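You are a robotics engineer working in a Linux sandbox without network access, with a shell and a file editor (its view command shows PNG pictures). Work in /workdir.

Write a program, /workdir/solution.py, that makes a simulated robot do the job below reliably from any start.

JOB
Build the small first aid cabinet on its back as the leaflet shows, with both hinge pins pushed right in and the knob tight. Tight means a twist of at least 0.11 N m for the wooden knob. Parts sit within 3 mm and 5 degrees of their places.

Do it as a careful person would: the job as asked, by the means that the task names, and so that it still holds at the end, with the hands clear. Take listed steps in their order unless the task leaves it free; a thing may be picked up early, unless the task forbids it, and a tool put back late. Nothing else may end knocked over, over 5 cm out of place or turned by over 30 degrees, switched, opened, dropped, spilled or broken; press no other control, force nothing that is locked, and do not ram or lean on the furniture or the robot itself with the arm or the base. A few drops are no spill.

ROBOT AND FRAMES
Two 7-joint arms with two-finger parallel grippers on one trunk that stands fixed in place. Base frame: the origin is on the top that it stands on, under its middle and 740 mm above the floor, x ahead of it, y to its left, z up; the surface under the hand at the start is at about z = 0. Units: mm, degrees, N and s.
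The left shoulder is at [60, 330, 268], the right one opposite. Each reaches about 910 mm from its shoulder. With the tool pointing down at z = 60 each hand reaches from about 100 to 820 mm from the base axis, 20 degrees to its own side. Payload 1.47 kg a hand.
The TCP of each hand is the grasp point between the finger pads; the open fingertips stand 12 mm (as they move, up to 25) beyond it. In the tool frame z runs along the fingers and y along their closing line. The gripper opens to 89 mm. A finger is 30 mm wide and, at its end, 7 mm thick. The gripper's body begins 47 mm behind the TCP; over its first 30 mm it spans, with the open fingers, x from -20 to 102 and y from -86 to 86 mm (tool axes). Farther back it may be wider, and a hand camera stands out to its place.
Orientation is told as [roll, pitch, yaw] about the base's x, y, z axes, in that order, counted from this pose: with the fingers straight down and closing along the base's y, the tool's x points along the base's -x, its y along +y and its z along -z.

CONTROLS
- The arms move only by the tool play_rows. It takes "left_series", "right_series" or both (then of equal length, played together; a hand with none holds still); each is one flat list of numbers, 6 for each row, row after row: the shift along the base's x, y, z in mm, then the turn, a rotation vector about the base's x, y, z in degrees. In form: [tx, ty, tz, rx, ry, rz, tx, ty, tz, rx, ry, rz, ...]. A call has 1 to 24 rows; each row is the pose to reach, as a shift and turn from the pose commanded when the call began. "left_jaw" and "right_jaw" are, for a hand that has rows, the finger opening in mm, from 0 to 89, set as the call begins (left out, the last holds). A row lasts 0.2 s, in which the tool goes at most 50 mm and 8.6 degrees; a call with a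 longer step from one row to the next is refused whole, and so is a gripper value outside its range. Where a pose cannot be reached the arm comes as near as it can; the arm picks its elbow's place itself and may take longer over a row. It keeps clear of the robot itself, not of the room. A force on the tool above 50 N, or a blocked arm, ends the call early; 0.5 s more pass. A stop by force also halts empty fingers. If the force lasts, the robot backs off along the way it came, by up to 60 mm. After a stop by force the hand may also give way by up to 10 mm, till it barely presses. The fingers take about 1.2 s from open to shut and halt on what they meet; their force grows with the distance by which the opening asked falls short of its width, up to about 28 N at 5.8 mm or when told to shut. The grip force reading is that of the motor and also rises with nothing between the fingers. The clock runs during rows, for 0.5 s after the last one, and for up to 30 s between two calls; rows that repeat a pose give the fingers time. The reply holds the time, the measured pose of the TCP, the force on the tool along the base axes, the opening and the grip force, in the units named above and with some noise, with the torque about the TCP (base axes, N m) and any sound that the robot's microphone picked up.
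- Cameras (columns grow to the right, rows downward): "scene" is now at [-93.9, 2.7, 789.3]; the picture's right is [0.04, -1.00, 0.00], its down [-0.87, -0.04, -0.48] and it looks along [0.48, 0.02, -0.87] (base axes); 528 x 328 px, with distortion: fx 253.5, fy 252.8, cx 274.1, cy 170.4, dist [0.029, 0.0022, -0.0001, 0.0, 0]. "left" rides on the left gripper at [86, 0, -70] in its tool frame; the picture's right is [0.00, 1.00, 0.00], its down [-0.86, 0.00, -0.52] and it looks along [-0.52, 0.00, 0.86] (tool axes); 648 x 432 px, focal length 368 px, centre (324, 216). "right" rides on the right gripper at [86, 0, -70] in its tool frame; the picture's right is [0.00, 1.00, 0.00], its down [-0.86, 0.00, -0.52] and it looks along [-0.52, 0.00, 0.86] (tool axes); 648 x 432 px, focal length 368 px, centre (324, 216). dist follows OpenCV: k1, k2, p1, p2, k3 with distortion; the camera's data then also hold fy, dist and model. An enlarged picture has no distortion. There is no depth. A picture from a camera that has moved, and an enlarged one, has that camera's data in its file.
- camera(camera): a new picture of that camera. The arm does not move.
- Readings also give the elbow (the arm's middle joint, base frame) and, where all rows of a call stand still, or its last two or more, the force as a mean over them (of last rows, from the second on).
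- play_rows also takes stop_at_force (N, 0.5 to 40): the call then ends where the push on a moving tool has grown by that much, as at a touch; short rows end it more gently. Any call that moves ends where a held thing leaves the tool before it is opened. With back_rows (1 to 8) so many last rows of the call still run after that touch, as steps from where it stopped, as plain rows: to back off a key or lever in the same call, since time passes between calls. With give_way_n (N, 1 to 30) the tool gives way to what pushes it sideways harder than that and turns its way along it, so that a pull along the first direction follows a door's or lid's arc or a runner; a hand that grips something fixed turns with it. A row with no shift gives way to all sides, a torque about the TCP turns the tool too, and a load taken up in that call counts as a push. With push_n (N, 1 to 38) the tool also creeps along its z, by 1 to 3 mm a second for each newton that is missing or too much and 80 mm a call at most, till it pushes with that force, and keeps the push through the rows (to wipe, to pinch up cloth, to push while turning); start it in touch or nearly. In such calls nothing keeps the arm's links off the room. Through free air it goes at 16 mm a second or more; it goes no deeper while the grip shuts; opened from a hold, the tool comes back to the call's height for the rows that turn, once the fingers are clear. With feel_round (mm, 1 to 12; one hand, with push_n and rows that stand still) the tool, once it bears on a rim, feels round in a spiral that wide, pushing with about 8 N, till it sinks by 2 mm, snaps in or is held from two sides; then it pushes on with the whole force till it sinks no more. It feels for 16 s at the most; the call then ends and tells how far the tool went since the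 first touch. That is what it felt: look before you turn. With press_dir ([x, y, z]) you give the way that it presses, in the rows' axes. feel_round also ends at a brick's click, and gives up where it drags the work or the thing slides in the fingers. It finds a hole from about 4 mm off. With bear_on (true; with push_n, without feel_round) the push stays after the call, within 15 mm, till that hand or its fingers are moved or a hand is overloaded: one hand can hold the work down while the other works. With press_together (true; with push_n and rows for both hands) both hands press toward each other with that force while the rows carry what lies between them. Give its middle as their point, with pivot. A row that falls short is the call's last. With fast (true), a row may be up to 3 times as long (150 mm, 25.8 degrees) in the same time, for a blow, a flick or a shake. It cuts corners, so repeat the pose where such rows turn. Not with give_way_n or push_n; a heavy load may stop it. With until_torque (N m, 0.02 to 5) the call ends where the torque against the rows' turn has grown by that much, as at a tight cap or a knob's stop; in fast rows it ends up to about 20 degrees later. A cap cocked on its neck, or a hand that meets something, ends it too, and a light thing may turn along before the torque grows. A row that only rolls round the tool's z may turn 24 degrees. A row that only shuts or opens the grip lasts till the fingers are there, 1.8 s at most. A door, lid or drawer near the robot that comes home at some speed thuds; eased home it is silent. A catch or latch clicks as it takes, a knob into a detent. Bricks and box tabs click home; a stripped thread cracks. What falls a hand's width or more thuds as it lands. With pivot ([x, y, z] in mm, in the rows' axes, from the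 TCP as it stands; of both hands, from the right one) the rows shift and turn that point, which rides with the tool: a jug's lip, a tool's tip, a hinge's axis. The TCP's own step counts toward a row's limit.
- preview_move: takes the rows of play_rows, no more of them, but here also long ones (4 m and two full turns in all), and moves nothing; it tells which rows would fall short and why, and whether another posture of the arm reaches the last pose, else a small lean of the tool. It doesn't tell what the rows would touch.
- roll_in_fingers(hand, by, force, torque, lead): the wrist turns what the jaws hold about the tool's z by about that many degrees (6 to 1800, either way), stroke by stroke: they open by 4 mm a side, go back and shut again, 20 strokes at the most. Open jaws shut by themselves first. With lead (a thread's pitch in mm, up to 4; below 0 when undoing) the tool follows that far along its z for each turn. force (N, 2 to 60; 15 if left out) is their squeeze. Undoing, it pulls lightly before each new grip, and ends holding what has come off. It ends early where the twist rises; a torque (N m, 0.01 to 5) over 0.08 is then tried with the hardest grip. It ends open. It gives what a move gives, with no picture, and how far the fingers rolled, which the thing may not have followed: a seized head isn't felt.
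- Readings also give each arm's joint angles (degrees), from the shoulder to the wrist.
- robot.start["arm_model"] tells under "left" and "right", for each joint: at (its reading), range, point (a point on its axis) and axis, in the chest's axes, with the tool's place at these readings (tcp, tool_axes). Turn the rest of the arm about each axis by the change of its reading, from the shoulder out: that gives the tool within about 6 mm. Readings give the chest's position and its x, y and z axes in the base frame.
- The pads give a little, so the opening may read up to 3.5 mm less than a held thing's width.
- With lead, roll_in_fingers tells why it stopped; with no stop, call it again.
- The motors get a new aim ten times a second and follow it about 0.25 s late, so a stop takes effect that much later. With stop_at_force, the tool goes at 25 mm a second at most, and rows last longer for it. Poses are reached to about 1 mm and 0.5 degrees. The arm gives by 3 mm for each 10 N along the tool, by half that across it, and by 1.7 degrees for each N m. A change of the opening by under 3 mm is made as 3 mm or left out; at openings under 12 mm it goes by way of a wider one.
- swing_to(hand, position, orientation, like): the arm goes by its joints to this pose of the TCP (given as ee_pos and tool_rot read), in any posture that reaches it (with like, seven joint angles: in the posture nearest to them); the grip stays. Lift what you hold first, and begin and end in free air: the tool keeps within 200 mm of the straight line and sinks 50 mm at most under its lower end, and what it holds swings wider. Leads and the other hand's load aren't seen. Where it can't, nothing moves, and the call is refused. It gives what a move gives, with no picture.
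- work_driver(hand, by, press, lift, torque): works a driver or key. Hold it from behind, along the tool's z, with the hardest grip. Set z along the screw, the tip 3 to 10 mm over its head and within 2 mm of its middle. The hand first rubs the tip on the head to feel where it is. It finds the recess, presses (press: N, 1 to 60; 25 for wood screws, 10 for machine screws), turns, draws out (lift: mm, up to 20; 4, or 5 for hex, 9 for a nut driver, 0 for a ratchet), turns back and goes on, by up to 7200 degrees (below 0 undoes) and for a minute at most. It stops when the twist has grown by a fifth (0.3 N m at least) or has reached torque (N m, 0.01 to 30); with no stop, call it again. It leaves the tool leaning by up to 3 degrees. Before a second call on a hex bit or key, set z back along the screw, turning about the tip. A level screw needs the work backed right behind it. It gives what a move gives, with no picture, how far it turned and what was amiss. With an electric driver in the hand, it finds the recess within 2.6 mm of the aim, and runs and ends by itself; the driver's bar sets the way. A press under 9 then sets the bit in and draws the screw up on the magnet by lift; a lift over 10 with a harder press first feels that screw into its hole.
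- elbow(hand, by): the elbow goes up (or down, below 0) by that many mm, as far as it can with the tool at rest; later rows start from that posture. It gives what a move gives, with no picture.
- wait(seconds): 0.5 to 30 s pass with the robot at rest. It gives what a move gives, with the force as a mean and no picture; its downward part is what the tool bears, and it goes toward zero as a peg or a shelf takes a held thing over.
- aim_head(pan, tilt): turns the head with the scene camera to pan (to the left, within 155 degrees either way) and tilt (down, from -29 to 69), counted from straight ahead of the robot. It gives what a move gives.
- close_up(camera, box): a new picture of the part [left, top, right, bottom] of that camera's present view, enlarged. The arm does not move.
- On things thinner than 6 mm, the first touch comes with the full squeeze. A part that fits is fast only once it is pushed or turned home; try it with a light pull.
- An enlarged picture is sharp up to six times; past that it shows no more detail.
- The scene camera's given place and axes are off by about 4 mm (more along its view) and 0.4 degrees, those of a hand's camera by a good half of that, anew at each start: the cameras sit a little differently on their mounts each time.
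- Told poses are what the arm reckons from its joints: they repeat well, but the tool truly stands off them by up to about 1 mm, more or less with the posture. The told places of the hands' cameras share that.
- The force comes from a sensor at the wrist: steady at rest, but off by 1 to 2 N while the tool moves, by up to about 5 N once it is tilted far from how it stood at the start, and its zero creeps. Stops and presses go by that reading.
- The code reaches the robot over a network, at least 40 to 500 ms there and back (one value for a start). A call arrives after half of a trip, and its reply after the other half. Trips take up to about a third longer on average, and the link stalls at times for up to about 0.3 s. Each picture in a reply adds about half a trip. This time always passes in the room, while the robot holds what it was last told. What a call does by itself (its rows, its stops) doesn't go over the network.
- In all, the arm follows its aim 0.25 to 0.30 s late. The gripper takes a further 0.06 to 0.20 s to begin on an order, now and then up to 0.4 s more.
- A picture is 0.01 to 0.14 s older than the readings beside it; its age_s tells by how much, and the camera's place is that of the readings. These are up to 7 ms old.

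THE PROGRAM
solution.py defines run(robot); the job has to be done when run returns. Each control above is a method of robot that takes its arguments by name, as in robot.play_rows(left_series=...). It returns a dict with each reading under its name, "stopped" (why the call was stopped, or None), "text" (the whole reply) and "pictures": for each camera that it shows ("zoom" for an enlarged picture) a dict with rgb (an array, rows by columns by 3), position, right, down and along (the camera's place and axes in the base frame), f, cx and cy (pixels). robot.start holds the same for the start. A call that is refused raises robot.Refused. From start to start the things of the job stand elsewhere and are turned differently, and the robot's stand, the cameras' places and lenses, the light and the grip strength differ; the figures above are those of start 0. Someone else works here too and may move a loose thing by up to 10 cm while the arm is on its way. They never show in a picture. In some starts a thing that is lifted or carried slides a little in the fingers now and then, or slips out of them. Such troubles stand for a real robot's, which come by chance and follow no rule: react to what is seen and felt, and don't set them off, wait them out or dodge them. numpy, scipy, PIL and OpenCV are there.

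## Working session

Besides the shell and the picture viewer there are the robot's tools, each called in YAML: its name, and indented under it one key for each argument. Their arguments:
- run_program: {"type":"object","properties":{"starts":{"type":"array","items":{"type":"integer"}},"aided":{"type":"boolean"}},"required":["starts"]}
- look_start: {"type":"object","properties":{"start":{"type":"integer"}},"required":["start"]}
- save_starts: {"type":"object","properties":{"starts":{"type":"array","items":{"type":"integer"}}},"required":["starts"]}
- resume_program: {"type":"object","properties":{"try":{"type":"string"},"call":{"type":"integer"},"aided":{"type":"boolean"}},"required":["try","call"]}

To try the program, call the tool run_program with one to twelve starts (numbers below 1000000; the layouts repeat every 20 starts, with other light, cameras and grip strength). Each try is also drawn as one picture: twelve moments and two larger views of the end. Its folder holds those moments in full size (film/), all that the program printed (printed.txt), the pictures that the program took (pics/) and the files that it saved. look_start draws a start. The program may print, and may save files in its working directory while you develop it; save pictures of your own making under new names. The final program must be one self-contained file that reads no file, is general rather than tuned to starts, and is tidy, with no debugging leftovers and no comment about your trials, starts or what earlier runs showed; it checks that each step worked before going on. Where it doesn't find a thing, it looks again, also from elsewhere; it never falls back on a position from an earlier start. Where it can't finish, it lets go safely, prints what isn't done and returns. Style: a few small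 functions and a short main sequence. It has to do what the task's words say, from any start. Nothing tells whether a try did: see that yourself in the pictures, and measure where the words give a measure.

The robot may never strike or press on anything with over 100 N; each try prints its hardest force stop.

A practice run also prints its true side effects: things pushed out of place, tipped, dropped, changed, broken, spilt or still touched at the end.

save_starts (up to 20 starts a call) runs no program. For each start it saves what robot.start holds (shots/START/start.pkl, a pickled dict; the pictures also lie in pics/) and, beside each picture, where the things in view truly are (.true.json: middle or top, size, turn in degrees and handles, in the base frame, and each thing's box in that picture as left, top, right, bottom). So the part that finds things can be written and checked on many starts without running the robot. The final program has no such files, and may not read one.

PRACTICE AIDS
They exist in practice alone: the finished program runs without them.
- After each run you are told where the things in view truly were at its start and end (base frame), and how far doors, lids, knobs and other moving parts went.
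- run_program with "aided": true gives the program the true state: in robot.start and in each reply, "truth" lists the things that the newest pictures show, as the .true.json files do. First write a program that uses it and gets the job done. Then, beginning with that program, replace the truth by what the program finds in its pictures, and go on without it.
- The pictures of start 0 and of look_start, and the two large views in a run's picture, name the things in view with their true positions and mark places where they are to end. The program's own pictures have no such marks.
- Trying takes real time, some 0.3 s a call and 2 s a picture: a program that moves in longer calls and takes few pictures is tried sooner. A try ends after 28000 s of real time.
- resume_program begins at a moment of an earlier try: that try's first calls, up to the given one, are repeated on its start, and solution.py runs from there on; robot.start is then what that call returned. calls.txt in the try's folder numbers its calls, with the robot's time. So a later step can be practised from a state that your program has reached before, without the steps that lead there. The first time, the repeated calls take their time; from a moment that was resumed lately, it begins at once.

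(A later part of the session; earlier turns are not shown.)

```bash
cd /workdir/dev; cat p4_job.py
```

```text
# ---------------------------------------------------------------- finding things

@dataclass
class Part:
    name: str
    shape: Shape
    area: tuple            # where the search begins, at the height of the waiting part's origin
    sure: float            # the likeness that counts as found
    width: float           # between the fingers
    grasp: tuple           # the grasp point's x and z from the origin, along the hand's axes
    depth: float           # how far it goes into its place
    gates: list            # the (x, y, z, yaw) from the back panel that its way leads through; it turns at the last
    alike: tuple = (0,)    # turns that leave it the same
    first: object = None   # where it was first seen
    last: object = None    # where it was last held or missed, as long as it is not built in


LOOSE, TOPPLED, ANYHOW = (4, 4, 0.3, 0.1, 0.05, 2), (1, 4, 4, 8, 1, 0.1), (8, 8, 15, 3, 10, 5)
FLOORS = 0, 12, 18, 78, 90
LOOKOUTS = [(0, 0, 90), (0, 0, 180), (0, -110, 90), (0, 110, 90), (0, 0, 260), (110, 0, 180), (-80, 0, 135),
            (80, -160, 135), (80, 160, 135), (0, -220, 180), (0, 220, 180)]


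def lookouts(hand, point, away, skip=0, tilt=10):
    """Yields pictures of the surroundings of a point, from one side after the other."""
    hand.grip(89)
    for x, y, yaw in np.roll(LOOKOUTS, -skip, axis=0):
        view = hand.viewpoint(np.add(point, (x, y, 0)), away, yaw, tilt)
        with suppress(Blocked):
            if hand.reaches(89, view):
                hand.travel(view)
                yield hand.look()


def in_view(shape, T, pic):
    return pic.shows(apply(T, shape.seen_from(np.array([0, 0, 400.0]))[:, :3])).mean() > 0.8


def sightings(shape, height, pic, sure):
    """The level poses at a given height at which a picture shows the whole shape, the surest first."""
    fits = sorted((max((fit(shape, guess @ pose(yaw=turn), [pic], LOOSE) for turn in (0, 180)), key=lambda f: f[1])
                   for guess in search(shape, height, pic)), key=lambda f: -f[1])
    return [level(T) for T, like in fits if like > max(sure, 0.8 * fits[0][1]) and in_view(shape, T, pic)]


def mistaken(part, T, pics):
    """Whether what passes for an end board is as low as a shelf in the stand."""
    return part.shape is END_BOARD and abs(fit(END_BOARD, T, pics, (4, 4, 10, 0.1, 0.05, 2))[0][2, 3] - 71) < 3.5


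def find(hand, cabinet, part, count, skip):
    """The pose of a waiting part, if one is seen; of several the outermost, but of shelves the foremost."""
    found = []
    for pic in lookouts(hand, part.area, min(280 + np.ptp(part.shape.blocks[..., 0]), 420), skip):
        found += [T for T in sightings(part.shape, part.area[2], pic, part.sure)
                  if not cabinet.covers(T[:3, 3] * (1, 1, 0)) and not mistaken(part, T, [pic])
                  and all(distance(T, other[:3, 3]) > 10 for other in found)]
        if len(found) >= count:
            break
    return (min if part.shape is SHELF else max)(found[:count], key=cabinet.clearance, default=None)


def glimpses(part, pic, screens):
    """The likeliest poses, aslant or not and at any height, at which one picture shows a part."""
    lies = [np.eye(4), pose(yaw=180)]
    if part.shape is KNOB:
        lies[1:] = [pose(z=12) @ UPENDED, *(pose(0, 0, -14, yaw, 80) @ pose(z=10) for yaw in range(0, 360, 30))]
    fits = [fit(part.shape, guess @ lie, [pic], ANYHOW, screens, 6) for floor in (0, 20, 45, 70, 90)
            for guess in search(part.shape, floor - part.shape.blocks[:, 0, 2].min(), pic, count=4) for lie in lies]
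    return [T for T, like in sorted(fits, key=lambda f: -f[1])[:20]
            if like > 0.7 * part.sure and in_view(part.shape, T, pic)]


def settled(T):
    """The nearest pose in which a part can rest: level, or like a toppled knob."""
    heading, tilt = np.degrees([np.arctan2(T[1, 2], T[0, 2]), np.arccos(np.clip(T[2, 2], -1, 1))])
    return level(T) if tilt < 35 else pose(*T[:3, 3], heading, min((69, 90, 180), key=lambda rest: abs(rest - tilt)))


def toppled(T):
    return T[2, 2] < 0.7


def pinpoint(shape, T, pics, screens):
    """The pose near T that suits several pictures, settled if that does nearly as well, and its runner-up likeness."""
    def second(U):
        return sorted(likeness(shape, U, pic, screens) for pic in pics)[-2]

    T, _ = fit(shape, T, pics, ANYHOW, screens, 10)
    rest = settled(T)
    spread = (4, 4, 4, 8, 0.05, 0.05) if toppled(rest) else (4, 4, 4, 0.05, 0.05, 2)
    rest = settled(fit(shape, rest, pics, spread, screens)[0])
    heights = np.subtract(FLOORS, shape.blocks[:, 0, 2].min())
    for height in heights:
        if abs(rest[2, 3] - height) < 2.5 and not toppled(rest):
            rest[2, 3] = height
    T, like = max((T, second(T) * (shape is not KNOB)), (rest, second(rest) + 0.08), key=lambda f: f[1])
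    return T if toppled(T) else pose(z=max(heights[0] - T[2, 3], 0)) @ T, like


def either_way_up(part, T, pics):
    """From above a knob has much the same outline upside down, but then the bore in its foot shows."""
    if part.shape is KNOB and not toppled(T) and max(fit(BORE, T, [pic], LOOSE, reach=3)[1] for pic in pics) > 0.8:
        return T @ UPENDED
    return T


def hunt(hand, cabinet, part, spot, skip):
    """The pose of a part that has strayed and may lie anyhow on anything near a spot, if two pictures agree on one."""
    screens, pics = cabinet.screens(), []
    for pic in lookouts(hand, (*spot[:2], 60), min(260 + np.ptp(part.shape.blocks[..., 0]), 420), skip, tilt=25):
        pics.append(pic)
        fits = [pinpoint(part.shape, T, pics, screens) for T in (glimpses(part, pic, screens) if pics[1:] else ())]
        sure = part.sure * np.interp(len(pics), (2, 4), (1.05, 0.85))
        fits = [(T, like) for T, like in fits if like > sure and distance(T, spot) < 300
                and not cabinet.includes(part.shape, T) and not mistaken(part, T, pics)]
        if fits:
            return either_way_up(part, max(fits, key=lambda f: f[1] - distance(f[0], spot) / 1000)[0], pics)
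    return None


class Cabinet:
    """What is built so far, and the pose of its back panel."""

    def __init__(self):
        self.parts, self.pose = [(PANEL, np.eye(4))], pose(350, 0, 12, -90)

    def covers(self, points, margin=4):
        """Whether any of the points is in or under something that is built."""
        low, high = joined(self.parts).blocks.swapaxes(0, 1)
        p = apply(inv(self.pose), points).reshape(-1, 1, 3)
        return np.any(np.all(p < high + margin, -1) & np.all((p > low - margin)[..., :2], -1))

    def clearance(self, T):
        """How far a pose is from the back panel, seen from above."""
        return np.linalg.norm(np.maximum(abs(inv(self.pose) @ T)[:2, 3] - PANEL.blocks[0, 1, :2], 0))

    def screens(self):
        return [(self.pose, joined(self.parts).blocks)]

    def includes(self, shape, T):
        """Whether what passes for a shape at a pose is a piece of the cabinet."""
        low, high = joined(self.parts).blocks.swapaxes(0, 1)
        p = apply(inv(self.pose) @ T, shape.blocks[0].mean(0))
        return np.any(np.all((low - 2 < p) & (p < high + 2), -1))

    def locate(self, hand):
        top = max(place[2, 3] for _, place in self.parts)
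        shape = joined([(shape, pose(z=-top) @ place) for shape, place in self.parts])
        for pic in lookouts(hand, self.pose[:3, 3] + (0, 0, top), 420):
            poses = sightings(shape, self.pose[2, 3] + top, pic, 0.5)
            if poses:
                turn = 180 * (abs(wrap(yaw_of(poses[0]) - yaw_of(self.pose))) > 90)
                self.pose = poses[0] @ pose(z=-top, yaw=turn)
                return
        raise Trouble("the cabinet is not to be seen")

    def refit(self, hand, pic, spread=(3, 3, 0.2, 0.05, 0.05, 1)):
        """Brings the pose up to date from a close picture; tells whether that shows the cabinet."""
        load = [(hand.now() @ hand.held, hand.part.shape.blocks)] if hand.part else []
        T, _ = fit(joined(self.parts), self.pose, [pic], spread, load)
        shows = likeness(joined(self.parts), T, pic, load, np.max) > 0.25
        if shows:
            self.pose = pose(*T[:2, 3], self.pose[2, 3], yaw_of(T))
        return shows


def calibrate(hand, cabinet):
    """Learns how the camera sits on the hand from pictures of the bare back panel."""
    cabinet.locate(hand)
    pics = []
    for x, y, away, yaw, tilt in [(-60, 0, 340, 45, 5), (70, 30, 300, 45, 25), (0, 60, 280, 130, 15),
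                                  (-70, 0, 300, 180, 25), (70, -20, 330, 180, 10), (0, -50, 300, 240, 20)]:
        hand.move(hand.viewpoint(apply(cabinet.pose, (x * hand.side, y, 0)), away, yaw, tilt))
        pics.append(hand.look())
    error, T = fit_mount(PANEL, cabinet.pose, pics)
    if min(likeness(PANEL, T, pic) for pic in pics) < 0.6:
        raise Trouble("the pictures of the back panel disagree")
    hand.mount, cabinet.pose = hand.mount @ error, level(T)
    hand.grip(0)
    hand.move(hand.viewpoint(cabinet.pose[:3, 3], 200, 180))
    across, light = hand.light_across_fingers([-18])
    hand.mount = pose(y=-np.clip(across[~light[0]][[0, -1]].mean(), -3, 3)) @ hand.mount


# ---------------------------------------------------------------- taking and carrying things

LAST_LOOK, PITCHES = pose(-20, 0, 65), (0, 10, -10, 16, -16)


def hand_points():
    """Points on the outside of a hand that is ready to grip a rail."""
    heights = np.r_[-21:35:4, 35:43, 60]
    widths = np.interp(heights, [-25, -18, 12, 16, 35, 42, 60], [18, 25, 25, 30, 46, 63, 56])
    flanks = [(x * (15 if z < 12 else 18), s * y, z) for x in (-1, 0, 1) for s in (-1, 1) for y, z in zip(widths, heights)]
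    return flanks + list(itertools.product(range(-102, 0, 10), range(-40, 41, 10), [45]))


def grasp_at(part, turn, pitch=0, roll=0):
    """The hand's pose from the part's. It leans about the fingertips, which must keep off the table."""
    rise = np.sin(np.radians(np.abs([pitch, roll]))) @ (15, 11) * (part.shape in (RAIL, KNOB))
    return pose(part.grasp[0], 0, part.grasp[1] - 25 + rise, 0, pitch, roll) @ pose(z=25, yaw=turn)


def way(leaflet, cabinet, part, T, goal):
    """The corners of a low way: up from T, through the part's gates, round, and on to above the goal."""
    gates, corners = [leaflet.before(cabinet.pose @ pose(*gate)) for gate in part.gates], [T]
    if cabinet.covers(np.linspace(T[:3, 3], gates[0][:3, 3]) * (1, 1, 0)):
        del gates[:-1]
    for gate in gates:
        corners.append(gate @ pose(yaw=180 * (abs(wrap(yaw_of(gate) - yaw_of(corners[-1]))) > 90)))
    corners[0] = pose(*T[:2, 3], max(gates[0][2, 3], T[2, 3] + 10), yaw_of(T))
    goal = cabinet.pose @ goal
    return corners + [pose(*spot[:2, 3], gates[-1][2, 3], yaw_of(goal)) for spot in (gates[-1], goal)]


def straddle(hand, cabinet, part, T, grasp):
    """Lowers the open fingers round a part after a last look; gives the pose at which that showed it."""
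    hand.grip(part.width + 10)
    hand.travel(T @ grasp @ LAST_LOOK)
    T, like = fit(part.shape, T, [hand.look()], TOPPLED if toppled(T) else LOOSE, cabinet.screens())
    if like < 0.35:
        raise Trouble(f"the {part.name} is not where it was seen")
    hand.move(T @ grasp @ pose(z=55))
    hand.push(-55 * (T @ grasp)[:3, 2], 6)
    if hand.gap(T @ grasp) > 2.5:
        raise Blocked(f"the fingers met something beside the {part.name}")
    return T


def take(hand, cabinet, part, T, grasp):
    T = straddle(hand, cabinet, part, T, grasp)
    if abs(hand.grip(0, T @ grasp) - part.width) > 2:
        hand.grip(part.width + 10)
        part.last = T
        raise Trouble(f"the fingers missed the {part.name}")
    held = inv(hand.now()) @ T
    hand.held = pose(held[0, 3], 0, held[2, 3], 180 * (held[1, 1] < 0), np.degrees(np.arctan2(-held[2, 0], held[2, 2])))
    hand.part = part


def slide_of_board(hand):
    """How far a board has slid down in the fingers: the lower it hangs, the narrower it looks between them."""
    heights = np.arange(-14, 12, 2)
    across, light = hand.light_across_fingers(heights)
    between = np.maximum.accumulate(~light, 1) & np.maximum.accumulate(~light[:, ::-1], 1)[:, ::-1]
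    spans = np.ptp(across) * np.mean(light & between, 1) / (70 - heights)
    return min(hand.part.width / max(np.percentile(spans, 75), 0.01) - 70 + hand.held[2, 3], 40)


def carry(hand, corners):
    """Takes the load slowly through the corners, and higher if it is seen to have slid or meets something."""
    lift = 0
    for corner in corners:
        hand.raise_elbow()
        for _ in range(14):
            goal = pose(z=lift) @ corner @ inv(hand.held)
            if hand.gap(goal) < 2:
                break
            path = hand.line(hand.now(), goal, 6, 6)[:22]
            met = hand.play(path + path[-1:], stop_at_force=15 if corner is corners[0] else 4)
            slid = slide_of_board(hand) - lift if hand.held[2, 3] > 5 else 0
            if met or slid > 5:
                hand.push((0, 0, max(slid, 4)), 15)
                lift += max(slid, 4)
        else:
            raise Trouble(f"the {hand.part.name} does not get through")


def feasible(hand, cabinet, part, path):
    """Whether a hand has room to grip a part at the first pose of a path, and gets along it."""
    opening = part.width + 10
    return (not cabinet.covers(apply(path[0], hand_points())) and hand.room([path[0] @ LAST_LOOK], opening) > ROOM
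            and hand.reaches(opening, *path))


def manners(hands, cabinet, part, T, place, aside):
    """Yields the (hand, part's pose, grasp, turned place) by which a part can be brought:
    a deep grip, the nearer hand, upright and with the least twist first."""
    hands = sorted(hands, key=lambda hand: distance(T, hand.shoulder))
    rolls = (0, 8, -8) if part.shape is RAIL else (0,)
    rises = (0, 20) if part.grasp[1] < -5 else (0,)
    lies = [pose(*T[:3, 3], yaw) for yaw in (90, 50, 15)] if part.shape is KNOB else [T]
    for rise, roll, (hand, other), pitch, lie in itertools.product(rises, rolls, (hands, hands[::-1]), PITCHES, lies):
        other.park()
        ways = [(pose(z=rise) @ grasp_at(part, turn, pitch, roll), P, way(hand.leaflet, cabinet, part, lie, P @ aside))
                for turn in (0, 180) for P in (place @ pose(yaw=same) for same in part.alike)]
        for grasp, P, corners in sorted(ways, key=lambda w: max(abs(hand.twist(U @ w[0])) for U in w[2])):
            if feasible(hand, cabinet, part, [U @ grasp for U in [lie, *corners]]):
                yield hand, lie, grasp, P


def fetch(hands, cabinet, part, T, place, aside=np.eye(4)):
    """Brings a part to above and aside of its place. Gives the hand, and the place turned as the part is held."""
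    for hand, lie, grasp, P in itertools.islice(manners(hands, cabinet, part, T, place, aside), 8):
        with suppress(Blocked):
            take(hand, cabinet, part, lie, grasp)
        if hand.part:
            hand.way = way(hand.leaflet, cabinet, part, hand.now() @ hand.held, P @ aside)
< truncated lines 302-327 >
...d, hand.way[::-1]
            back = back[np.argmin([distance(load, U[:3, 3]) for U in back]):]
            carry(hand, [pose(z=max((back[0] - load)[2, 3], 0)) @ load, *back])
    if hand.part:
        hand.push((0, 0, 20 - hand.now()[2, 3]), 5)
        hand.let_go()


# ---------------------------------------------------------------- putting things in

def line_up(hand, cabinet):
    """Brings the cabinet's pose up to date with a look past the load, from a little behind."""
    hand.grip(0)
    hand.move(hand.now() @ pose(-22, 0, 8), stride=8)
    if not cabinet.refit(hand, hand.look()):
        raise Trouble("the cabinet is not where it was seen")


def touch_down(hand, rest, force=2):
    """Lowers the load till it rests at a pose; that tells how low it hangs, even if it has slid in the fingers."""
    hand.shift_load(pose(z=max(hand.offset(rest)[2], 12)) @ rest, stride=8)
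    if not hand.push((0, 0, -hand.offset(rest)[2] - 6), force, stride=1.8):
        raise Trouble(f"the {hand.part.name} meets nothing")
    hand.held = pose(z=-hand.offset(rest)[2]) @ hand.held


def probe(hand, mouth, tries=35):
    """Pecks at the likeliest spots round a pose till the load sinks; each miss makes its surroundings less likely."""
    spots = np.mgrid[-3.4:3.5:0.2, -2:2.1:0.2, -0.8:0.81:0.2].reshape(3, -1).T
    odds = np.exp(-0.5 * np.sum((spots / (1.0, 0.6, 0.25)) ** 2, axis=1))
    for _ in range(tries):
        x, y, yaw = spots[odds.argmax()]
        hand.peck(mouth @ pose(x, y, 2.5, yaw) @ inv(hand.held), (0, 0, -7.5), 2)
        now = hand.offset(mouth)
        if now[2] < -3.5:
            return True
        odds *= 1 - 0.85 * np.exp(-0.5 * np.sum(((spots - now[[0, 1, 5]]) / (0.5, 0.4, 0.3)) ** 2, axis=1))
    return False


def insert(hand, cabinet, place):
    """Lets the load straight down into its place, and presses it home."""
    part = hand.part
    for _ in range(2):
        view = inv(cabinet.pose) @ hand.now()
        line_up(hand, cabinet)
        target = cabinet.pose @ place
        touch_down(hand, target @ pose(0, 4, part.depth))
        if probe(hand, target @ pose(z=part.depth)):
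            hand.push((0, 0, -hand.offset(target)[2] - 4), 8)
            if -1.7 < hand.offset(target)[2] < 2:
                return
        hand.push((0, 0, part.depth + 10 - hand.offset(target)[2]), 15)
        hand.move(cabinet.pose @ view, stride=8)
    raise Trouble(f"the {part.name} does not go in")


def check(hand, cabinet, part, place):
    """Looks from one side, if need be also from the other, whether the part sits in its place."""
    hand.grip(60)
    over, screens = pose(z=20) @ hand.now(), cabinet.screens()
    for side in np.array([60, -60]) * np.sign(apply(inv(over), cabinet.pose[:3, 3])[1]):
        hand.move(over @ pose(y=side))
        pic = hand.look()
        cabinet.parts.append((part.shape, place))
        cabinet.refit(hand, pic)
        T, _ = fit(part.shape, cabinet.pose @ place, [pic], (1.5, 1.5, 1, 0.05, 0.3, 0.5), screens, reach=2)
        if likeness(part.shape, T, pic, screens, np.max) > 0.5:
            return
        cabinet.parts.pop()
    raise Trouble(f"the {part.name} is not in its place")


def fit_board(hands, cabinet, part, place, T):
    beside = pose(y=30 * (len(cabinet.parts) < 3))  # a side would hide its own mortises
    hand, place = fetch(hands, cabinet, part, T, place, beside)
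    insert(hand, cabinet, place)
    hand.let_go()
    return hand, place


def fit_door(hands, cabinet, part, place, T):
    """With the door ajar and aslant, one knuckle feels for the side's; then the other comes down and the door shuts."""
    def hinged(x, lift, ajar=14, slant=0):
        knuckle = pose(121.5, -97, 72)
        return cabinet.pose @ knuckle @ pose(x, roll=ajar) @ pose(z=lift, pitch=slant) @ inv(knuckle) @ place

    hand, _ = fetch(hands, cabinet, part, T, place, pose(y=18))
    touch_down(hand, cabinet.pose @ place @ pose(y=18), force=5)
    hand.push((0, 0, 15), 15)
    hand.shift_load(hinged(-3.5, 20, slant=3), stride=8)
    if hand.push(-15 * hinged(0, 0)[:3, 2], 3, stride=2.2) or not hand.push(9 * cabinet.pose[:3, 0], 2, stride=1.2):
        raise Trouble("the door's knuckle does not find the side's")
    x = apply(inv(cabinet.pose) @ hand.now() @ hand.held, (121.5, -97, -6))[0] - 121.5
    rows = [*(hinged(x + 0.4, 5, slant=slant) for slant in (2.5, 2, 1.5, 1, 0.5, 0, 0)),
            *(hinged(x - 0.5, lift) for lift in (4, 3, 2, 1)),
            *(hinged(x - 0.5, 1, ajar) for ajar in range(12, -1, -2))]
    hand.play([U @ inv(hand.held) for U in rows], stop_at_force=8)
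    hand.push((0, 0, -4), 4, stride=1.2)
    if hand.offset(cabinet.pose @ place)[2] > 2:
        raise Trouble("the door does not lie flat")
    hand.let_go()
    return hand, place


def feed(hand, cabinet, place, until):
    """Pushes a pin in short strokes as long as it gets on, watching the cabinet; gives how far it still stands out."""
    before, out = np.inf, hand.offset(cabinet.pose @ place)[0]
    while until < out < before - 1.5:
        hand.push(-5 * (cabinet.pose @ place)[:3, 0], 3.5, stride=1.8)
        cabinet.refit(hand, hand.look(), (5, 0.02, 0.2, 0.02, 0.02, 0.01))
        before, out = out, hand.offset(cabinet.pose @ place)[0]
    return out


def start_pin(hand, cabinet, place):
    """Feeds the held pin into both knuckles; gives how far it then stands out."""
    view = inv(cabinet.pose) @ hand.now() @ hand.held
    for y, z in (0, 0.5), (0, 2.5), (0, -1.5), (1.5, 0.5), (-1.5, 0.5), (0, 4.5):
        line_up(hand, cabinet)
        axis = (cabinet.pose @ place)[:3, 0]
        hand.shift_load(pose(*58 * axis) @ cabinet.pose @ view, stride=8)
        hand.peck(cabinet.pose @ place @ pose(45, y, z) @ inv(hand.held), -2 * axis, 5)
        out = feed(hand, cabinet, place, 5)
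        if out < 16:
            hand.let_go()
            return out
        hand.push(axis * (48 - out), 15)
        hand.push((0, 0, view[2, 3] - place[2, 3]), 15)
        hand.shift_load(cabinet.pose @ view, stride=8)
    raise Trouble("the pin does not go in")


def fit_pin(hands, cabinet, part, place, T):
    """Starts a pin, unless it is in the knuckles already, and pushes it home with the shut fingertips."""
    hand, (out, *off_axis) = hands[0], apply(inv(cabinet.pose @ place), T[:3, 3])
    if np.hypot(*off_axis) > 5:
        hand, _ = fetch(hands, cabinet, part, T, place, pose(-10))
        out = start_pin(hand, cabinet, place)
    touch = min((pose(30, 0, 20, turn) for turn in (0, 180)), key=lambda U: abs(hand.twist(cabinet.pose @ place @ U)))
    hand.held = inv(touch)
    hand.shift_load(cabinet.pose @ place @ pose(out + 5, 0, 50))
    hand.grip(0)
    if hand.push((0, 0, -50), 5) or feed(hand, cabinet, place, -2) > 3.5:
        raise Trouble("the pin does not go right in")
    hand.push(5 * (cabinet.pose @ place)[:3, 0], 15)
    hand.let_go()
    return hand, place


def stand_up(hand, cabinet, part, T):
    """Takes a fallen knob by its cap to where it first stood. Leaning far over, the hand sets it on its foot there;
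    or, if it had to take it at too wide an angle for that, on its side."""
    holds, spins = [(62, 9, 0), (100, 9, 90), (158, 14, 96)], sorted(range(-180, 180, 10), key=abs)
    for (angle, depth, tilt), swing, spin in itertools.product(holds, (0, 50, -50), spins):
        lie, grasp = T @ pose(yaw=spin), pose(z=-depth, pitch=-angle) @ pose(z=19, yaw=180)
        rest = pose(*part.first[:2, 3], 21, hand.outward(part.first) + swing, tilt) @ pose(z=9)
        hand.way = [pose(z=140 - U[2, 3]) @ U for U in (lie, rest)] + [pose(z=12) @ rest]
        if (apply(lie @ grasp, hand_points())[:, 2].min() > 3
                and feasible(hand, cabinet, part, [U @ grasp for U in [lie, *hand.way, rest]])):
            take(hand, cabinet, part, lie, grasp)
            carry(hand, hand.way)
            hand.push((0, 0, -24), 2, stride=1.8)
            return hand.let_go()


def fit_knob(hands, cabinet, part, place, T):
    """Sets the knob on the door's stud, unless it is there already, and turns it till it is tight."""
    hand, part.first = hands[0], T if part.first is None else part.first
    if toppled(T):
        stand_up(hand, cabinet, part, T)
        raise Trouble("the knob has fallen over")
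    if distance(T, (cabinet.pose @ place)[:3, 3]) > 5:
        hand, place = fetch(hands, cabinet, part, T, place)
        insert(hand, cabinet, pose(z=6) @ place)
        T = hand.now() @ hand.held
        if hand.held[2, 2] < 0.995:  # a leaning hand cannot turn it
            hand.let_go()
    if not hand.part:
        take(hand, cabinet, part, pose(*T[:3, 3]), grasp_at(part, 180))
    hand.part, start = None, hand.now()
    for _ in range(5):
        hand.reading = hand.robot.roll_in_fingers(hand=hand.name, by=1800, force=15, torque=0.16, lead=1.0)
        if hand.reading["stopped"]:
            break
        hand.move(pose(z=(hand.now() - start)[2, 3]) @ start)
    if "twist" not in str(hand.reading["stopped"]) or hand.offset(cabinet.pose @ place)[2] > 4:
        raise Trouble("the knob does not come tight")
    hand.let_go()
    return hand, place


def measure_door(hand, cabinet):
    """The door's pose; the cabinet's is taken from a corner of the back panel in the same picture."""
    for pic in lookouts(hand, apply(cabinet.pose, (220, -110, 0)), 365, tilt=-8):
        panel, panel_like = fit(PANEL_CORNER, cabinet.pose, [pic], LOOSE, reach=5)
        door, door_like = fit(DOOR, cabinet.pose @ DOOR_PLACE, [pic], LOOSE, reach=5)
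        if min(panel_like, door_like) > 0.35:
            cabinet.pose = pose(*panel[:2, 3], cabinet.pose[2, 3], yaw_of(panel))
            return pose(*door[:2, 3], (cabinet.pose @ DOOR_PLACE)[2, 3], yaw_of(door))
    raise Trouble("the door is not to be seen")


def straighten_door(hand, cabinet, slack):
    """The door has play, before and after it is pinned; if it is off its place, this slides it back by the cross."""
    door = measure_door(hand, cabinet)
    place, halfway = cabinet.pose @ DOOR_PLACE, pose(y=35)
    if distance(door @ halfway, (place @ halfway)[:3, 3]) > slack:
        straddle(hand, cabinet, DOOR_PART, door, grasp_at(DOOR_PART, -90))
        hand.grip(0)
        hand.play([place @ inv(door) @ hand.now()] * 3, stop_at_force=8)
        hand.let_go()
        raise Trouble("the door sits askew")


# ---------------------------------------------------------------- the job

STAND, DOOR_PLACE = (330, 290), pose(z=78)
PLAIN_PART = Part("plain side", PLAIN_SIDE, (*STAND, 79), 0.88, 12, (0, -20), 11, [(0, -83, 104, 90)])
HINGE_PART = Part("hinge side", HINGE_SIDE, (*STAND, 79), 0.88, 12, (0, -20), 11,
                  [(-190, -83, 104, 90), (0, -83, 104, 90)])
END_PART = Part("end board", END_BOARD, (*STAND, 79), 0.8, 12, (0, -18), 66, [(-165, 0, 144, 90)], (0, 180))
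SHELF_PART = Part("shelf", SHELF, (*STAND, 71), 0.8, 12, (0, -16), 66,
                  [(-175, 0, 86, 90), (-175, 0, 136, 90), (-126, 0, 136, 90)])
DIVIDER_PART = Part("divider", DIVIDER, (320, -470, 55), 0.68, 9, (0, -10), 58,
                    [(175, 72, 88, 90), (175, 72, 128, 90), (0, 72, 128, 90)], (0, 180))
RAIL_PART = Part("rail", RAIL, (190, -20, 12), 0.8, 12, (0, 14.5), 12, [(0, -125, 92, 0), (0, 0, 92, 0)], (0, 180))
DOOR_PART = Part("door", DOOR, (360, -280, 30), 0.75, 66, (0, 19), 12, [(0, 18, 104, 90)])
PIN_PART = Part("hinge pin", PIN, (240, -450, 13), 0.68, 12, (18, 20), 39,
                [(240, 0, 30, 0), (240, 0, 106, 0), (110, -70, 106, 0)])
KNOB_PART = Part("knob", KNOB, (480, -420, 30), 0.78, 30, (0, -1), 6, [(270, 70, 42, 0), (270, 70, 136, 0)], (0, 180))

# In the leaflet's order: the hand that looks for the part, how it goes in, the part, and its place.
STEPS = [("left", fit_board, PLAIN_PART, pose(0, SIDE_Y, 66, 180)),
         ("left", fit_board, HINGE_PART, pose(0, -SIDE_Y, 66)),
         *(("left", fit_board, END_PART, pose(x, 0, 66, 90)) for x in END_X[::-1]),
         *(("left", fit_board, SHELF_PART, pose(x, 0, 58, 90 * np.sign(x))) for x in SHELF_X),
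         ("right", fit_board, DIVIDER_PART, pose(0, 0, 50)),
         *(("right", fit_board, RAIL_PART, pose(x, 0, 66, 90)) for x in RAIL_X),
         ("right", fit_door, DOOR_PART, DOOR_PLACE),
         ("right", fit_pin, PIN_PART, pose(140, -97, 72)),
         ("right", fit_pin, PIN_PART, pose(-140, -97, 72, 180)),
         ("right", fit_knob, KNOB_PART, pose(0, 70.5, 108, 90))]


def persist(hands, action, attempts=10):
    """Tries an action again, with empty hands, as long as it meets trouble."""
    for attempt in range(attempts):
        try:
            for hand in hands:
                put_back(hand)
                hand.park()
            return action(attempt)
        except (Trouble, hands[0].robot.Refused) as trouble:
            last = trouble
    raise Trouble(last)


def look_for(hand, cabinet, part, count, attempt):
    """Looks for a part where it was last held, where it waits, and round the cabinet; now and then in another order."""
    searches = [(find, count), (hunt, part.area), (hunt, cabinet.pose[:3, 3])]
    if part.shape is KNOB and attempt:  # it may have fallen over by now, which a single picture does not tell
        del searches[0]
    if part.last is not None:
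        searches.insert(0, (hunt, part.last[:3, 3]))
    if attempt % 3 == 2:
        searches.append(searches.pop(0))
    for look, clue in searches:
        T = look(hand, cabinet, part, clue, attempt // 2)
        if T is not None:
            return T
    raise Trouble(f"no {part.name} is to be seen")


def add(hands, cabinet, step, count, attempt):
    _, put_in, part, place = step
    if attempt:
        cabinet.locate(hands[0])
    hand, place = put_in(hands, cabinet, part, place, look_for(hands[0], cabinet, part, count, attempt))
    check(hand, cabinet, part, place)
    part.last = None


def run(robot):
    leaflet, cabinet, to_do = Leaflet(), Cabinet(), list(STEPS)
    left, right = Hand(robot, "left", leaflet), Hand(robot, "right", leaflet)
    pairs = {"left": (left, right), "right": (right, left)}
    try:
        persist((right, left), lambda attempt: leaflet.locate(robot, pan=(0, 12, -12)[attempt % 3]))
        for hands in ((right, left), (left, right)):
            persist(hands, lambda attempt: calibrate(hands[0], cabinet))
        while to_do:
            hands, count = pairs[to_do[0][0]], sum(step[2] is to_do[0][2] for step in to_do)
            persist(hands, lambda attempt: add(hands, cabinet, to_do[0], count, attempt))
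            if to_do.pop(0)[1] in (fit_door, fit_knob):
                persist(hands, lambda attempt: straighten_door(right, cabinet, 1.6 + 0.15 * attempt))
    except Trouble as trouble:
        print(f"Stopped: {trouble}. Not done: {', '.join(step[2].name for step in to_do) or 'squaring the door'}.")
    try:
        persist((right, left), lambda attempt: right.park())
    except Trouble as trouble:
        print(f"The hands are not put aside: {trouble}.")
```

```bash
cd /workdir/dev; sed -n 298,332p p4_job.py; ./lg 65 122 0 100000 'door' | tail -30
```

```text
        with suppress(Blocked):
            take(hand, cabinet, part, lie, grasp)
        if hand.part:
            hand.way = way(hand.leaflet, cabinet, part, hand.now() @ hand.held, P @ aside)
            carry(hand, hand.way)
            return hand, P
    if part.shape is RAIL:
        rake(hands, cabinet, part, T)
    raise Trouble(f"no hand can bring the {part.name} from where it lies")


def rake(hands, cabinet, part, T):
    """Slides a rail away from the cabinet or the robot, with a hand that leans too far sideways to carry it."""
    for angle, stroke, (hand, other) in itertools.product((13, 17, 21, 25, 28), (35, 15), (hands, hands[::-1])):
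        other.park()
        for side, turn in itertools.product((1, -1), (0, 180)):
            grasp, shift = grasp_at(part, turn, roll=side * angle), -side * stroke * level(T)[:3, 1]
            end = pose(*shift) @ T @ grasp
            if feasible(hand, cabinet, part, [T @ grasp, end, pose(z=160) @ end]):
                with suppress(Blocked):
                    take(hand, cabinet, part, T, grasp)
                    hand.push(shift, 8)
                    return hand.let_go()


def put_back(hand):
    """Sets what the hand holds down, if it can where it came from."""
    with suppress(Trouble):
        if hand.part:
            load, back = hand.now() @ hand.held, hand.way[::-1]
            back = back[np.argmin([distance(load, U[:3, 3]) for U in back]):]
            carry(hand, [pose(z=max((back[0] - load)[2, 3], 0)) @ load, *back])
    if hand.part:
        hand.push((0, 0, 20 - hand.now()[2, 3]), 5)
        hand.let_go()
 1092.1 >> find right door
 1097.3 >> take right door
 1144.3 offset door [-0.52 0.16 25.9 0.3 0.24 -0.32] touch_down
 1147.2 offset door [-0.5 0.1 26. -0.2 0.14 0.18] touch_down
 1151.7 offset door [-0.4 0.54 0.2 0.2 0.04 0.18] touch_down
 1167.1 offset door [2.15 1.12 0. 0.2 0.04 -0.02] fit_door
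 1170.5 >> check right door
 1189.6 FIT measure_door PANEL_CORNER pic 106 moved [4.4 -3.68 -0.01 0. 0. -0.17] like 0.85 -> [398.49 1.77 13.09 0. 0. -96.76]
 1189.6 FIT measure_door DOOR pic 106 moved [4.2 -3.17 -0.2 -0.04 0. 0.53] like 0.79 -> [399.02 1.91 90.89 -0.04 0. -96.05]
 1815.8 FIT measure_door PANEL_CORNER pic 152 moved [4.56 -1.58 -0.01 0. 0. -0.23] like 0.91 -> [397.63 -0.88 13.09 0. 0. -96.08]
 1815.8 FIT measure_door DOOR pic 152 moved [-0.29 -2.26 -0.24 -0.05 0.01 -0.72] like 0.10 -> [397.45 4.01 90.85 -0.05 0.01 -96.57]
 1820.5 FIT measure_door PANEL_CORNER pic 153 moved [4.3 -0. -0.02 -0. 0. -0.32] like 0.00 -> [399.23 -0.79 13.08 -0. 0. -96.17]
 1820.5 FIT measure_door DOOR pic 153 moved [0. 0. 0. 0. 0. 0.] like 0.00 -> [399.67 3.49 91.09 0. 0. -95.85]
 1825.3 FIT measure_door PANEL_CORNER pic 154 moved [0.84 -1.51 -0. -0. -0. 0.01] like 0.99 -> [398.08 2.81 13.09 -0. -0. -95.84]
 1825.3 FIT measure_door DOOR pic 154 moved [5.37 -2.09 -0.89 -0.16 0.01 -0.23] like 0.77 -> [397.04 -1.64 90.2 -0.16 0.01 -96.08]
 1847.6 TROUBLE the door sits askew
 1868.2 FIT measure_door PANEL_CORNER pic 156 moved [3.83 0.05 -0.01 0. 0. -0.27] like 0.95 -> [397.75 -1. 13.09 0. 0. -96.11]
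 1868.2 FIT measure_door DOOR pic 156 moved [2.39 -0.56 -0.3 -0.05 0. -0.42] like 0.97 -> [397.28 0.49 90.79 -0.05 0. -96.26]
```

```bash
cd /workdir/dev; cat p0_head.py p1_shapes.py
```

```text
"""Builds the first aid cabinet of the leaflet, lying on its back.

Every part is found by fitting its outline to pictures of the hand cameras; the scene camera only
shows where the leaflet stands, to keep the hands off it. Each step is checked, and tried again if
it did not work. A pose is a 4 x 4 matrix in mm. A part's origin is the middle of its top face,
with x along its length and z up.
"""
import itertools
from contextlib import suppress
from dataclasses import dataclass

import cv2
import numpy as np
from scipy.spatial.transform import Rotation


class Trouble(Exception):
    """A step did not work."""


class Blocked(Trouble):
    """A hand did not get where it was sent."""


# ---------------------------------------------------------------- poses

def pose(x=0.0, y=0.0, z=0.0, yaw=0.0, pitch=0.0, roll=0.0):
    T = np.eye(4)
    T[:3, :3] = Rotation.from_euler("xyz", [roll, pitch, yaw], degrees=True).as_matrix()
    T[:3, 3] = x, y, z
    return T


def nudge(step):
    """The pose for a shift and a rotation vector in degrees."""
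    T = pose(*step[:3])
    T[:3, :3] = Rotation.from_rotvec(step[3:], degrees=True).as_matrix()
    return T


def as_step(T):
    return np.r_[T[:3, 3], Rotation.from_matrix(T[:3, :3]).as_rotvec(degrees=True)]


def inv(T):
    return np.linalg.inv(T)


def apply(T, points):
    return np.asarray(points, float) @ T[:3, :3].T + T[:3, 3]


def yaw_of(T):
    return np.degrees(np.arctan2(T[1, 0], T[0, 0]))


def wrap(angle):
    return (angle + 180) % 360 - 180


def level(T):
    return pose(*T[:3, 3], yaw_of(T))


def distance(T, point):
    """How far a pose is from a point, seen from above."""
    return np.linalg.norm(T[:2, 3] - point[:2])


def unit(v):
    return v / np.maximum(np.linalg.norm(v, axis=-1, keepdims=True), 1e-9)


# ---------------------------------------------------------------- shapes of the parts

# Weights of red, green and blue under which a material is brighter than what is around it.
PALE, RED, SHADED_RED, GREEN = (0.5, 0.5, 0), (1.5, -1.5, 0), (0.7, -1, -1), (-0.5, 1, 0)
SHADED_PALE, BRASS, STEEL, SHINY = (2, 0, -2), (0, 1, -1.5), (-0.2, 0, 1), (1, 0, -0.4)


def edge(a, b, out, tint, gap=4.0):
    """Rows of [point, tangent, outward direction, tint] along a straight edge."""
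    a, b = np.array(a, float), np.array(b, float)
    count = max(2, round(np.linalg.norm(b - a) / gap))
    points = a + (b - a) * ((np.arange(count) + 1) / (count + 1))[:, None]
    return np.c_[points, np.tile(np.r_[unit(b - a), out, tint], (count, 1))]


def outline(corners, z=0.0, tint=PALE, gap=4.0):
    """The rim of a level face, anticlockwise round the material."""
    corners = np.c_[corners, np.full(len(corners), z)]
    return np.vstack([edge(a, b, np.cross(unit(b - a), (0, 0, 1)), tint, gap)
                      for a, b in zip(corners, np.roll(corners, -1, 0))])


def rectangle(length, width, x=0.0, y=0.0):
    return [(x + i * length / 2, y + j * width / 2) for i, j in ((-1, -1), (1, -1), (1, 1), (-1, 1))]


def block(length, width, top, foot, x=0.0, y=0.0):
    return [(x - length / 2, y - width / 2, foot), (x + length / 2, y + width / 2, top)]


class Shape:
    """What shows of a part (fixed edges, and contours that depend on the eye) and what it hides."""

    def __init__(self, edges, blocks, contours=()):
        self.edges = np.vstack([np.zeros((0, 12)), *edges])
        self.blocks, self.contours = np.array(blocks, float), contours

    def seen_from(self, eye):
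        return np.vstack([self.edges, *(contour(eye) for contour in self.contours)])


def board(length, thick, height, cuts=(), cut_width=13, cut_depth=5, extra=()):
    """A board on edge, with grooves or notches at the given places in its +y face."""
    corners = rectangle(length, thick)
    for x in sorted(cuts, reverse=True):
        a, b, c, d = rectangle(cut_width, cut_depth, x, (thick - cut_depth) / 2)
        corners[-1:-1] = c, b, a, d
    return Shape([outline(corners, gap=3)], [block(length, thick, 0, -height), *extra])


def turned(profile, tint, frame=np.eye(4)):
    """The contour, for any eye, of a round piece given by (radius, z) from foot to top."""
    profile = np.array(profile, float)
    normals = unit(np.diff(profile, axis=0))[:, ::-1] * (1, -1)
    angles = np.linspace(0, 2 * np.pi, 36, endpoint=False)
    radial = np.c_[np.cos(angles), np.sin(angles), 0 * angles]

    def contour(eye):
        eye = apply(inv(frame), eye)
        facing = [n[0] * (radial @ eye - r) + n[1] * (eye[2] - z) > 0 for (r, z), n in zip(profile, normals)]
        rows = []
        for i, (r, z) in enumerate(profile[1:-1]):
            n = normals[i] + normals[i + 1]
            rim = np.c_[r * radial + (0, 0, z), np.cross((0, 0, 1), radial), n[0] * radial + (0, 0, n[1]), [tint] * 36]
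            rows.append(rim[facing[i] != facing[i + 1]])
        for (r, z), (r2, z2), n in zip(profile, profile[1:], normals):
            cosine = (r * n[0] - n[1] * (eye[2] - z)) / (n[0] * np.hypot(*eye[:2]) + 1e-9)
            for turn in (-1, 1) if abs(cosine) < 1 else ():
                out = pose(yaw=np.degrees(np.arctan2(eye[1], eye[0]) + turn * np.arccos(cosine)))[:3, 0]
                rows.append(edge(r * out + (0, 0, z), r2 * out + (0, 0, z2), out, tint, gap=1.5))
        return carried(frame, np.vstack(rows))
    return contour


def bar(length, width, height):
    """The contour, for any eye above it, of a red square bar with shaded ends."""
    rim = outline(rectangle(length, width), tint=RED, gap=3)
    rim[rim[:, 6] != 0, 9:] = SHADED_RED

    def contour(eye):
        rows = rim.copy()
        rows[np.sum((eye - rim[:, :3]) * rim[:, 6:9], 1) > 0, 2] -= height
        return rows
    return contour


def carried(T, rows):
    return np.c_[apply(T, rows[:, :3]), rows[:, 3:6] @ T[:3, :3].T, rows[:, 6:9] @ T[:3, :3].T, rows[:, 9:]]


END_X, SHELF_X, RAIL_X, SIDE_Y = (-126, 126), (-42, 42), (-100, -16, 68), 83
GROOVES = END_X + SHELF_X
MORTISES = [rectangle(41, 13, x, y)[::-1] for x in (-85, 85) for y in (-SIDE_Y, SIDE_Y)]

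PANEL = Shape([outline(c) for c in [rectangle(280, 190), *MORTISES]], [block(280, 190, 0, -12)])
PANEL_CORNER = Shape([edge((-100, -95, 0), (100, -95, 0), (0, -1, 0), PALE),
                      edge((140, -80, -12), (140, 95, -12), (1, 0, 0), SHADED_PALE)], PANEL.blocks)
HINGE_SIDE = board(280, 12, 66, GROOVES + RAIL_X, extra=[block(18, 14, 12, -18, x, -13) for x in (-131, 131)])
PLAIN_SIDE = board(280, 12, 66, GROOVES + tuple(-x for x in RAIL_X))
END_BOARD = board(163, 12, 66)
SHELF = board(163, 12, 58, [0], 10, 4)
DIVIDER = board(79, 9, 50)
RAIL = Shape([], [block(163, 12, 0, -12)], [bar(163, 12, 12)])
CROSS = [apply(pose(yaw=yaw), (x, y, 0))[:2] for yaw in (0, 90, 180, 270) for x, y in ((33, -11), (33, 11), (11, 11))]
DOOR = Shape([outline(rectangle(280, 178)), outline(rectangle(200, 104)[::-1]), outline(CROSS, 12, GREEN),
              *(edge((x + 9 * s, -90, 2), (x + 9 * s, -97, 2), (s, 0, 0), SHINY, 1)
                for x in (-112.5, 112.5) for s in (-1, 1))],
             [*(block(280, 37, 0, -12, 0, y) for y in (-70.5, 70.5)), *(block(40, 178, 0, -12, x) for x in (-120, 120)),
              block(66, 22, 12, 0), block(22, 66, 12, 0),
              *(block(18, 36, 2, -12, x, -85) for x in (-112.5, 112.5))])
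BORE = Shape([outline([4.2 * pose(yaw=-yaw)[:2, 0] for yaw in range(0, 360, 20)])], [block(12, 12, 0, -16)])
UPENDED = pose(z=-30, pitch=180)
KNOB = Shape([], [block(21, 21, -4, -14), block(12, 12, -14, -30)],
             [turned([(0, -14), (15, -14), (15, -4), (0, 0)], RED), turned([(0, -30), (9, -30), (9, -14)], RED),
              lambda eye: carried(UPENDED, BORE.edges if unit(eye)[2] < -0.5 else BORE.edges[:0])])
PIN = Shape([], [block(14, 8, 4, -6, 7.5)],
            [turned([(0, 0), (5, 0), (6, 1), (6, 14), (5, 15), (0, 15)], BRASS, pose(pitch=90)),
             turned([(0, -39), (1, -39), (2, -35), (2, 0)], STEEL, pose(pitch=90))])
SHEET = carried(pose(pitch=-60), outline(rectangle(308, 420, 154), gap=20))


def joined(parts):
    """One shape from (shape, pose) pairs that stand square to each other."""
    edges, blocks = [], []
    for shape, T in parts:
        edges.append(carried(T, shape.edges))
        blocks.extend(np.sort(apply(T, shape.blocks), axis=1))
    return Shape(edges, blocks)
```

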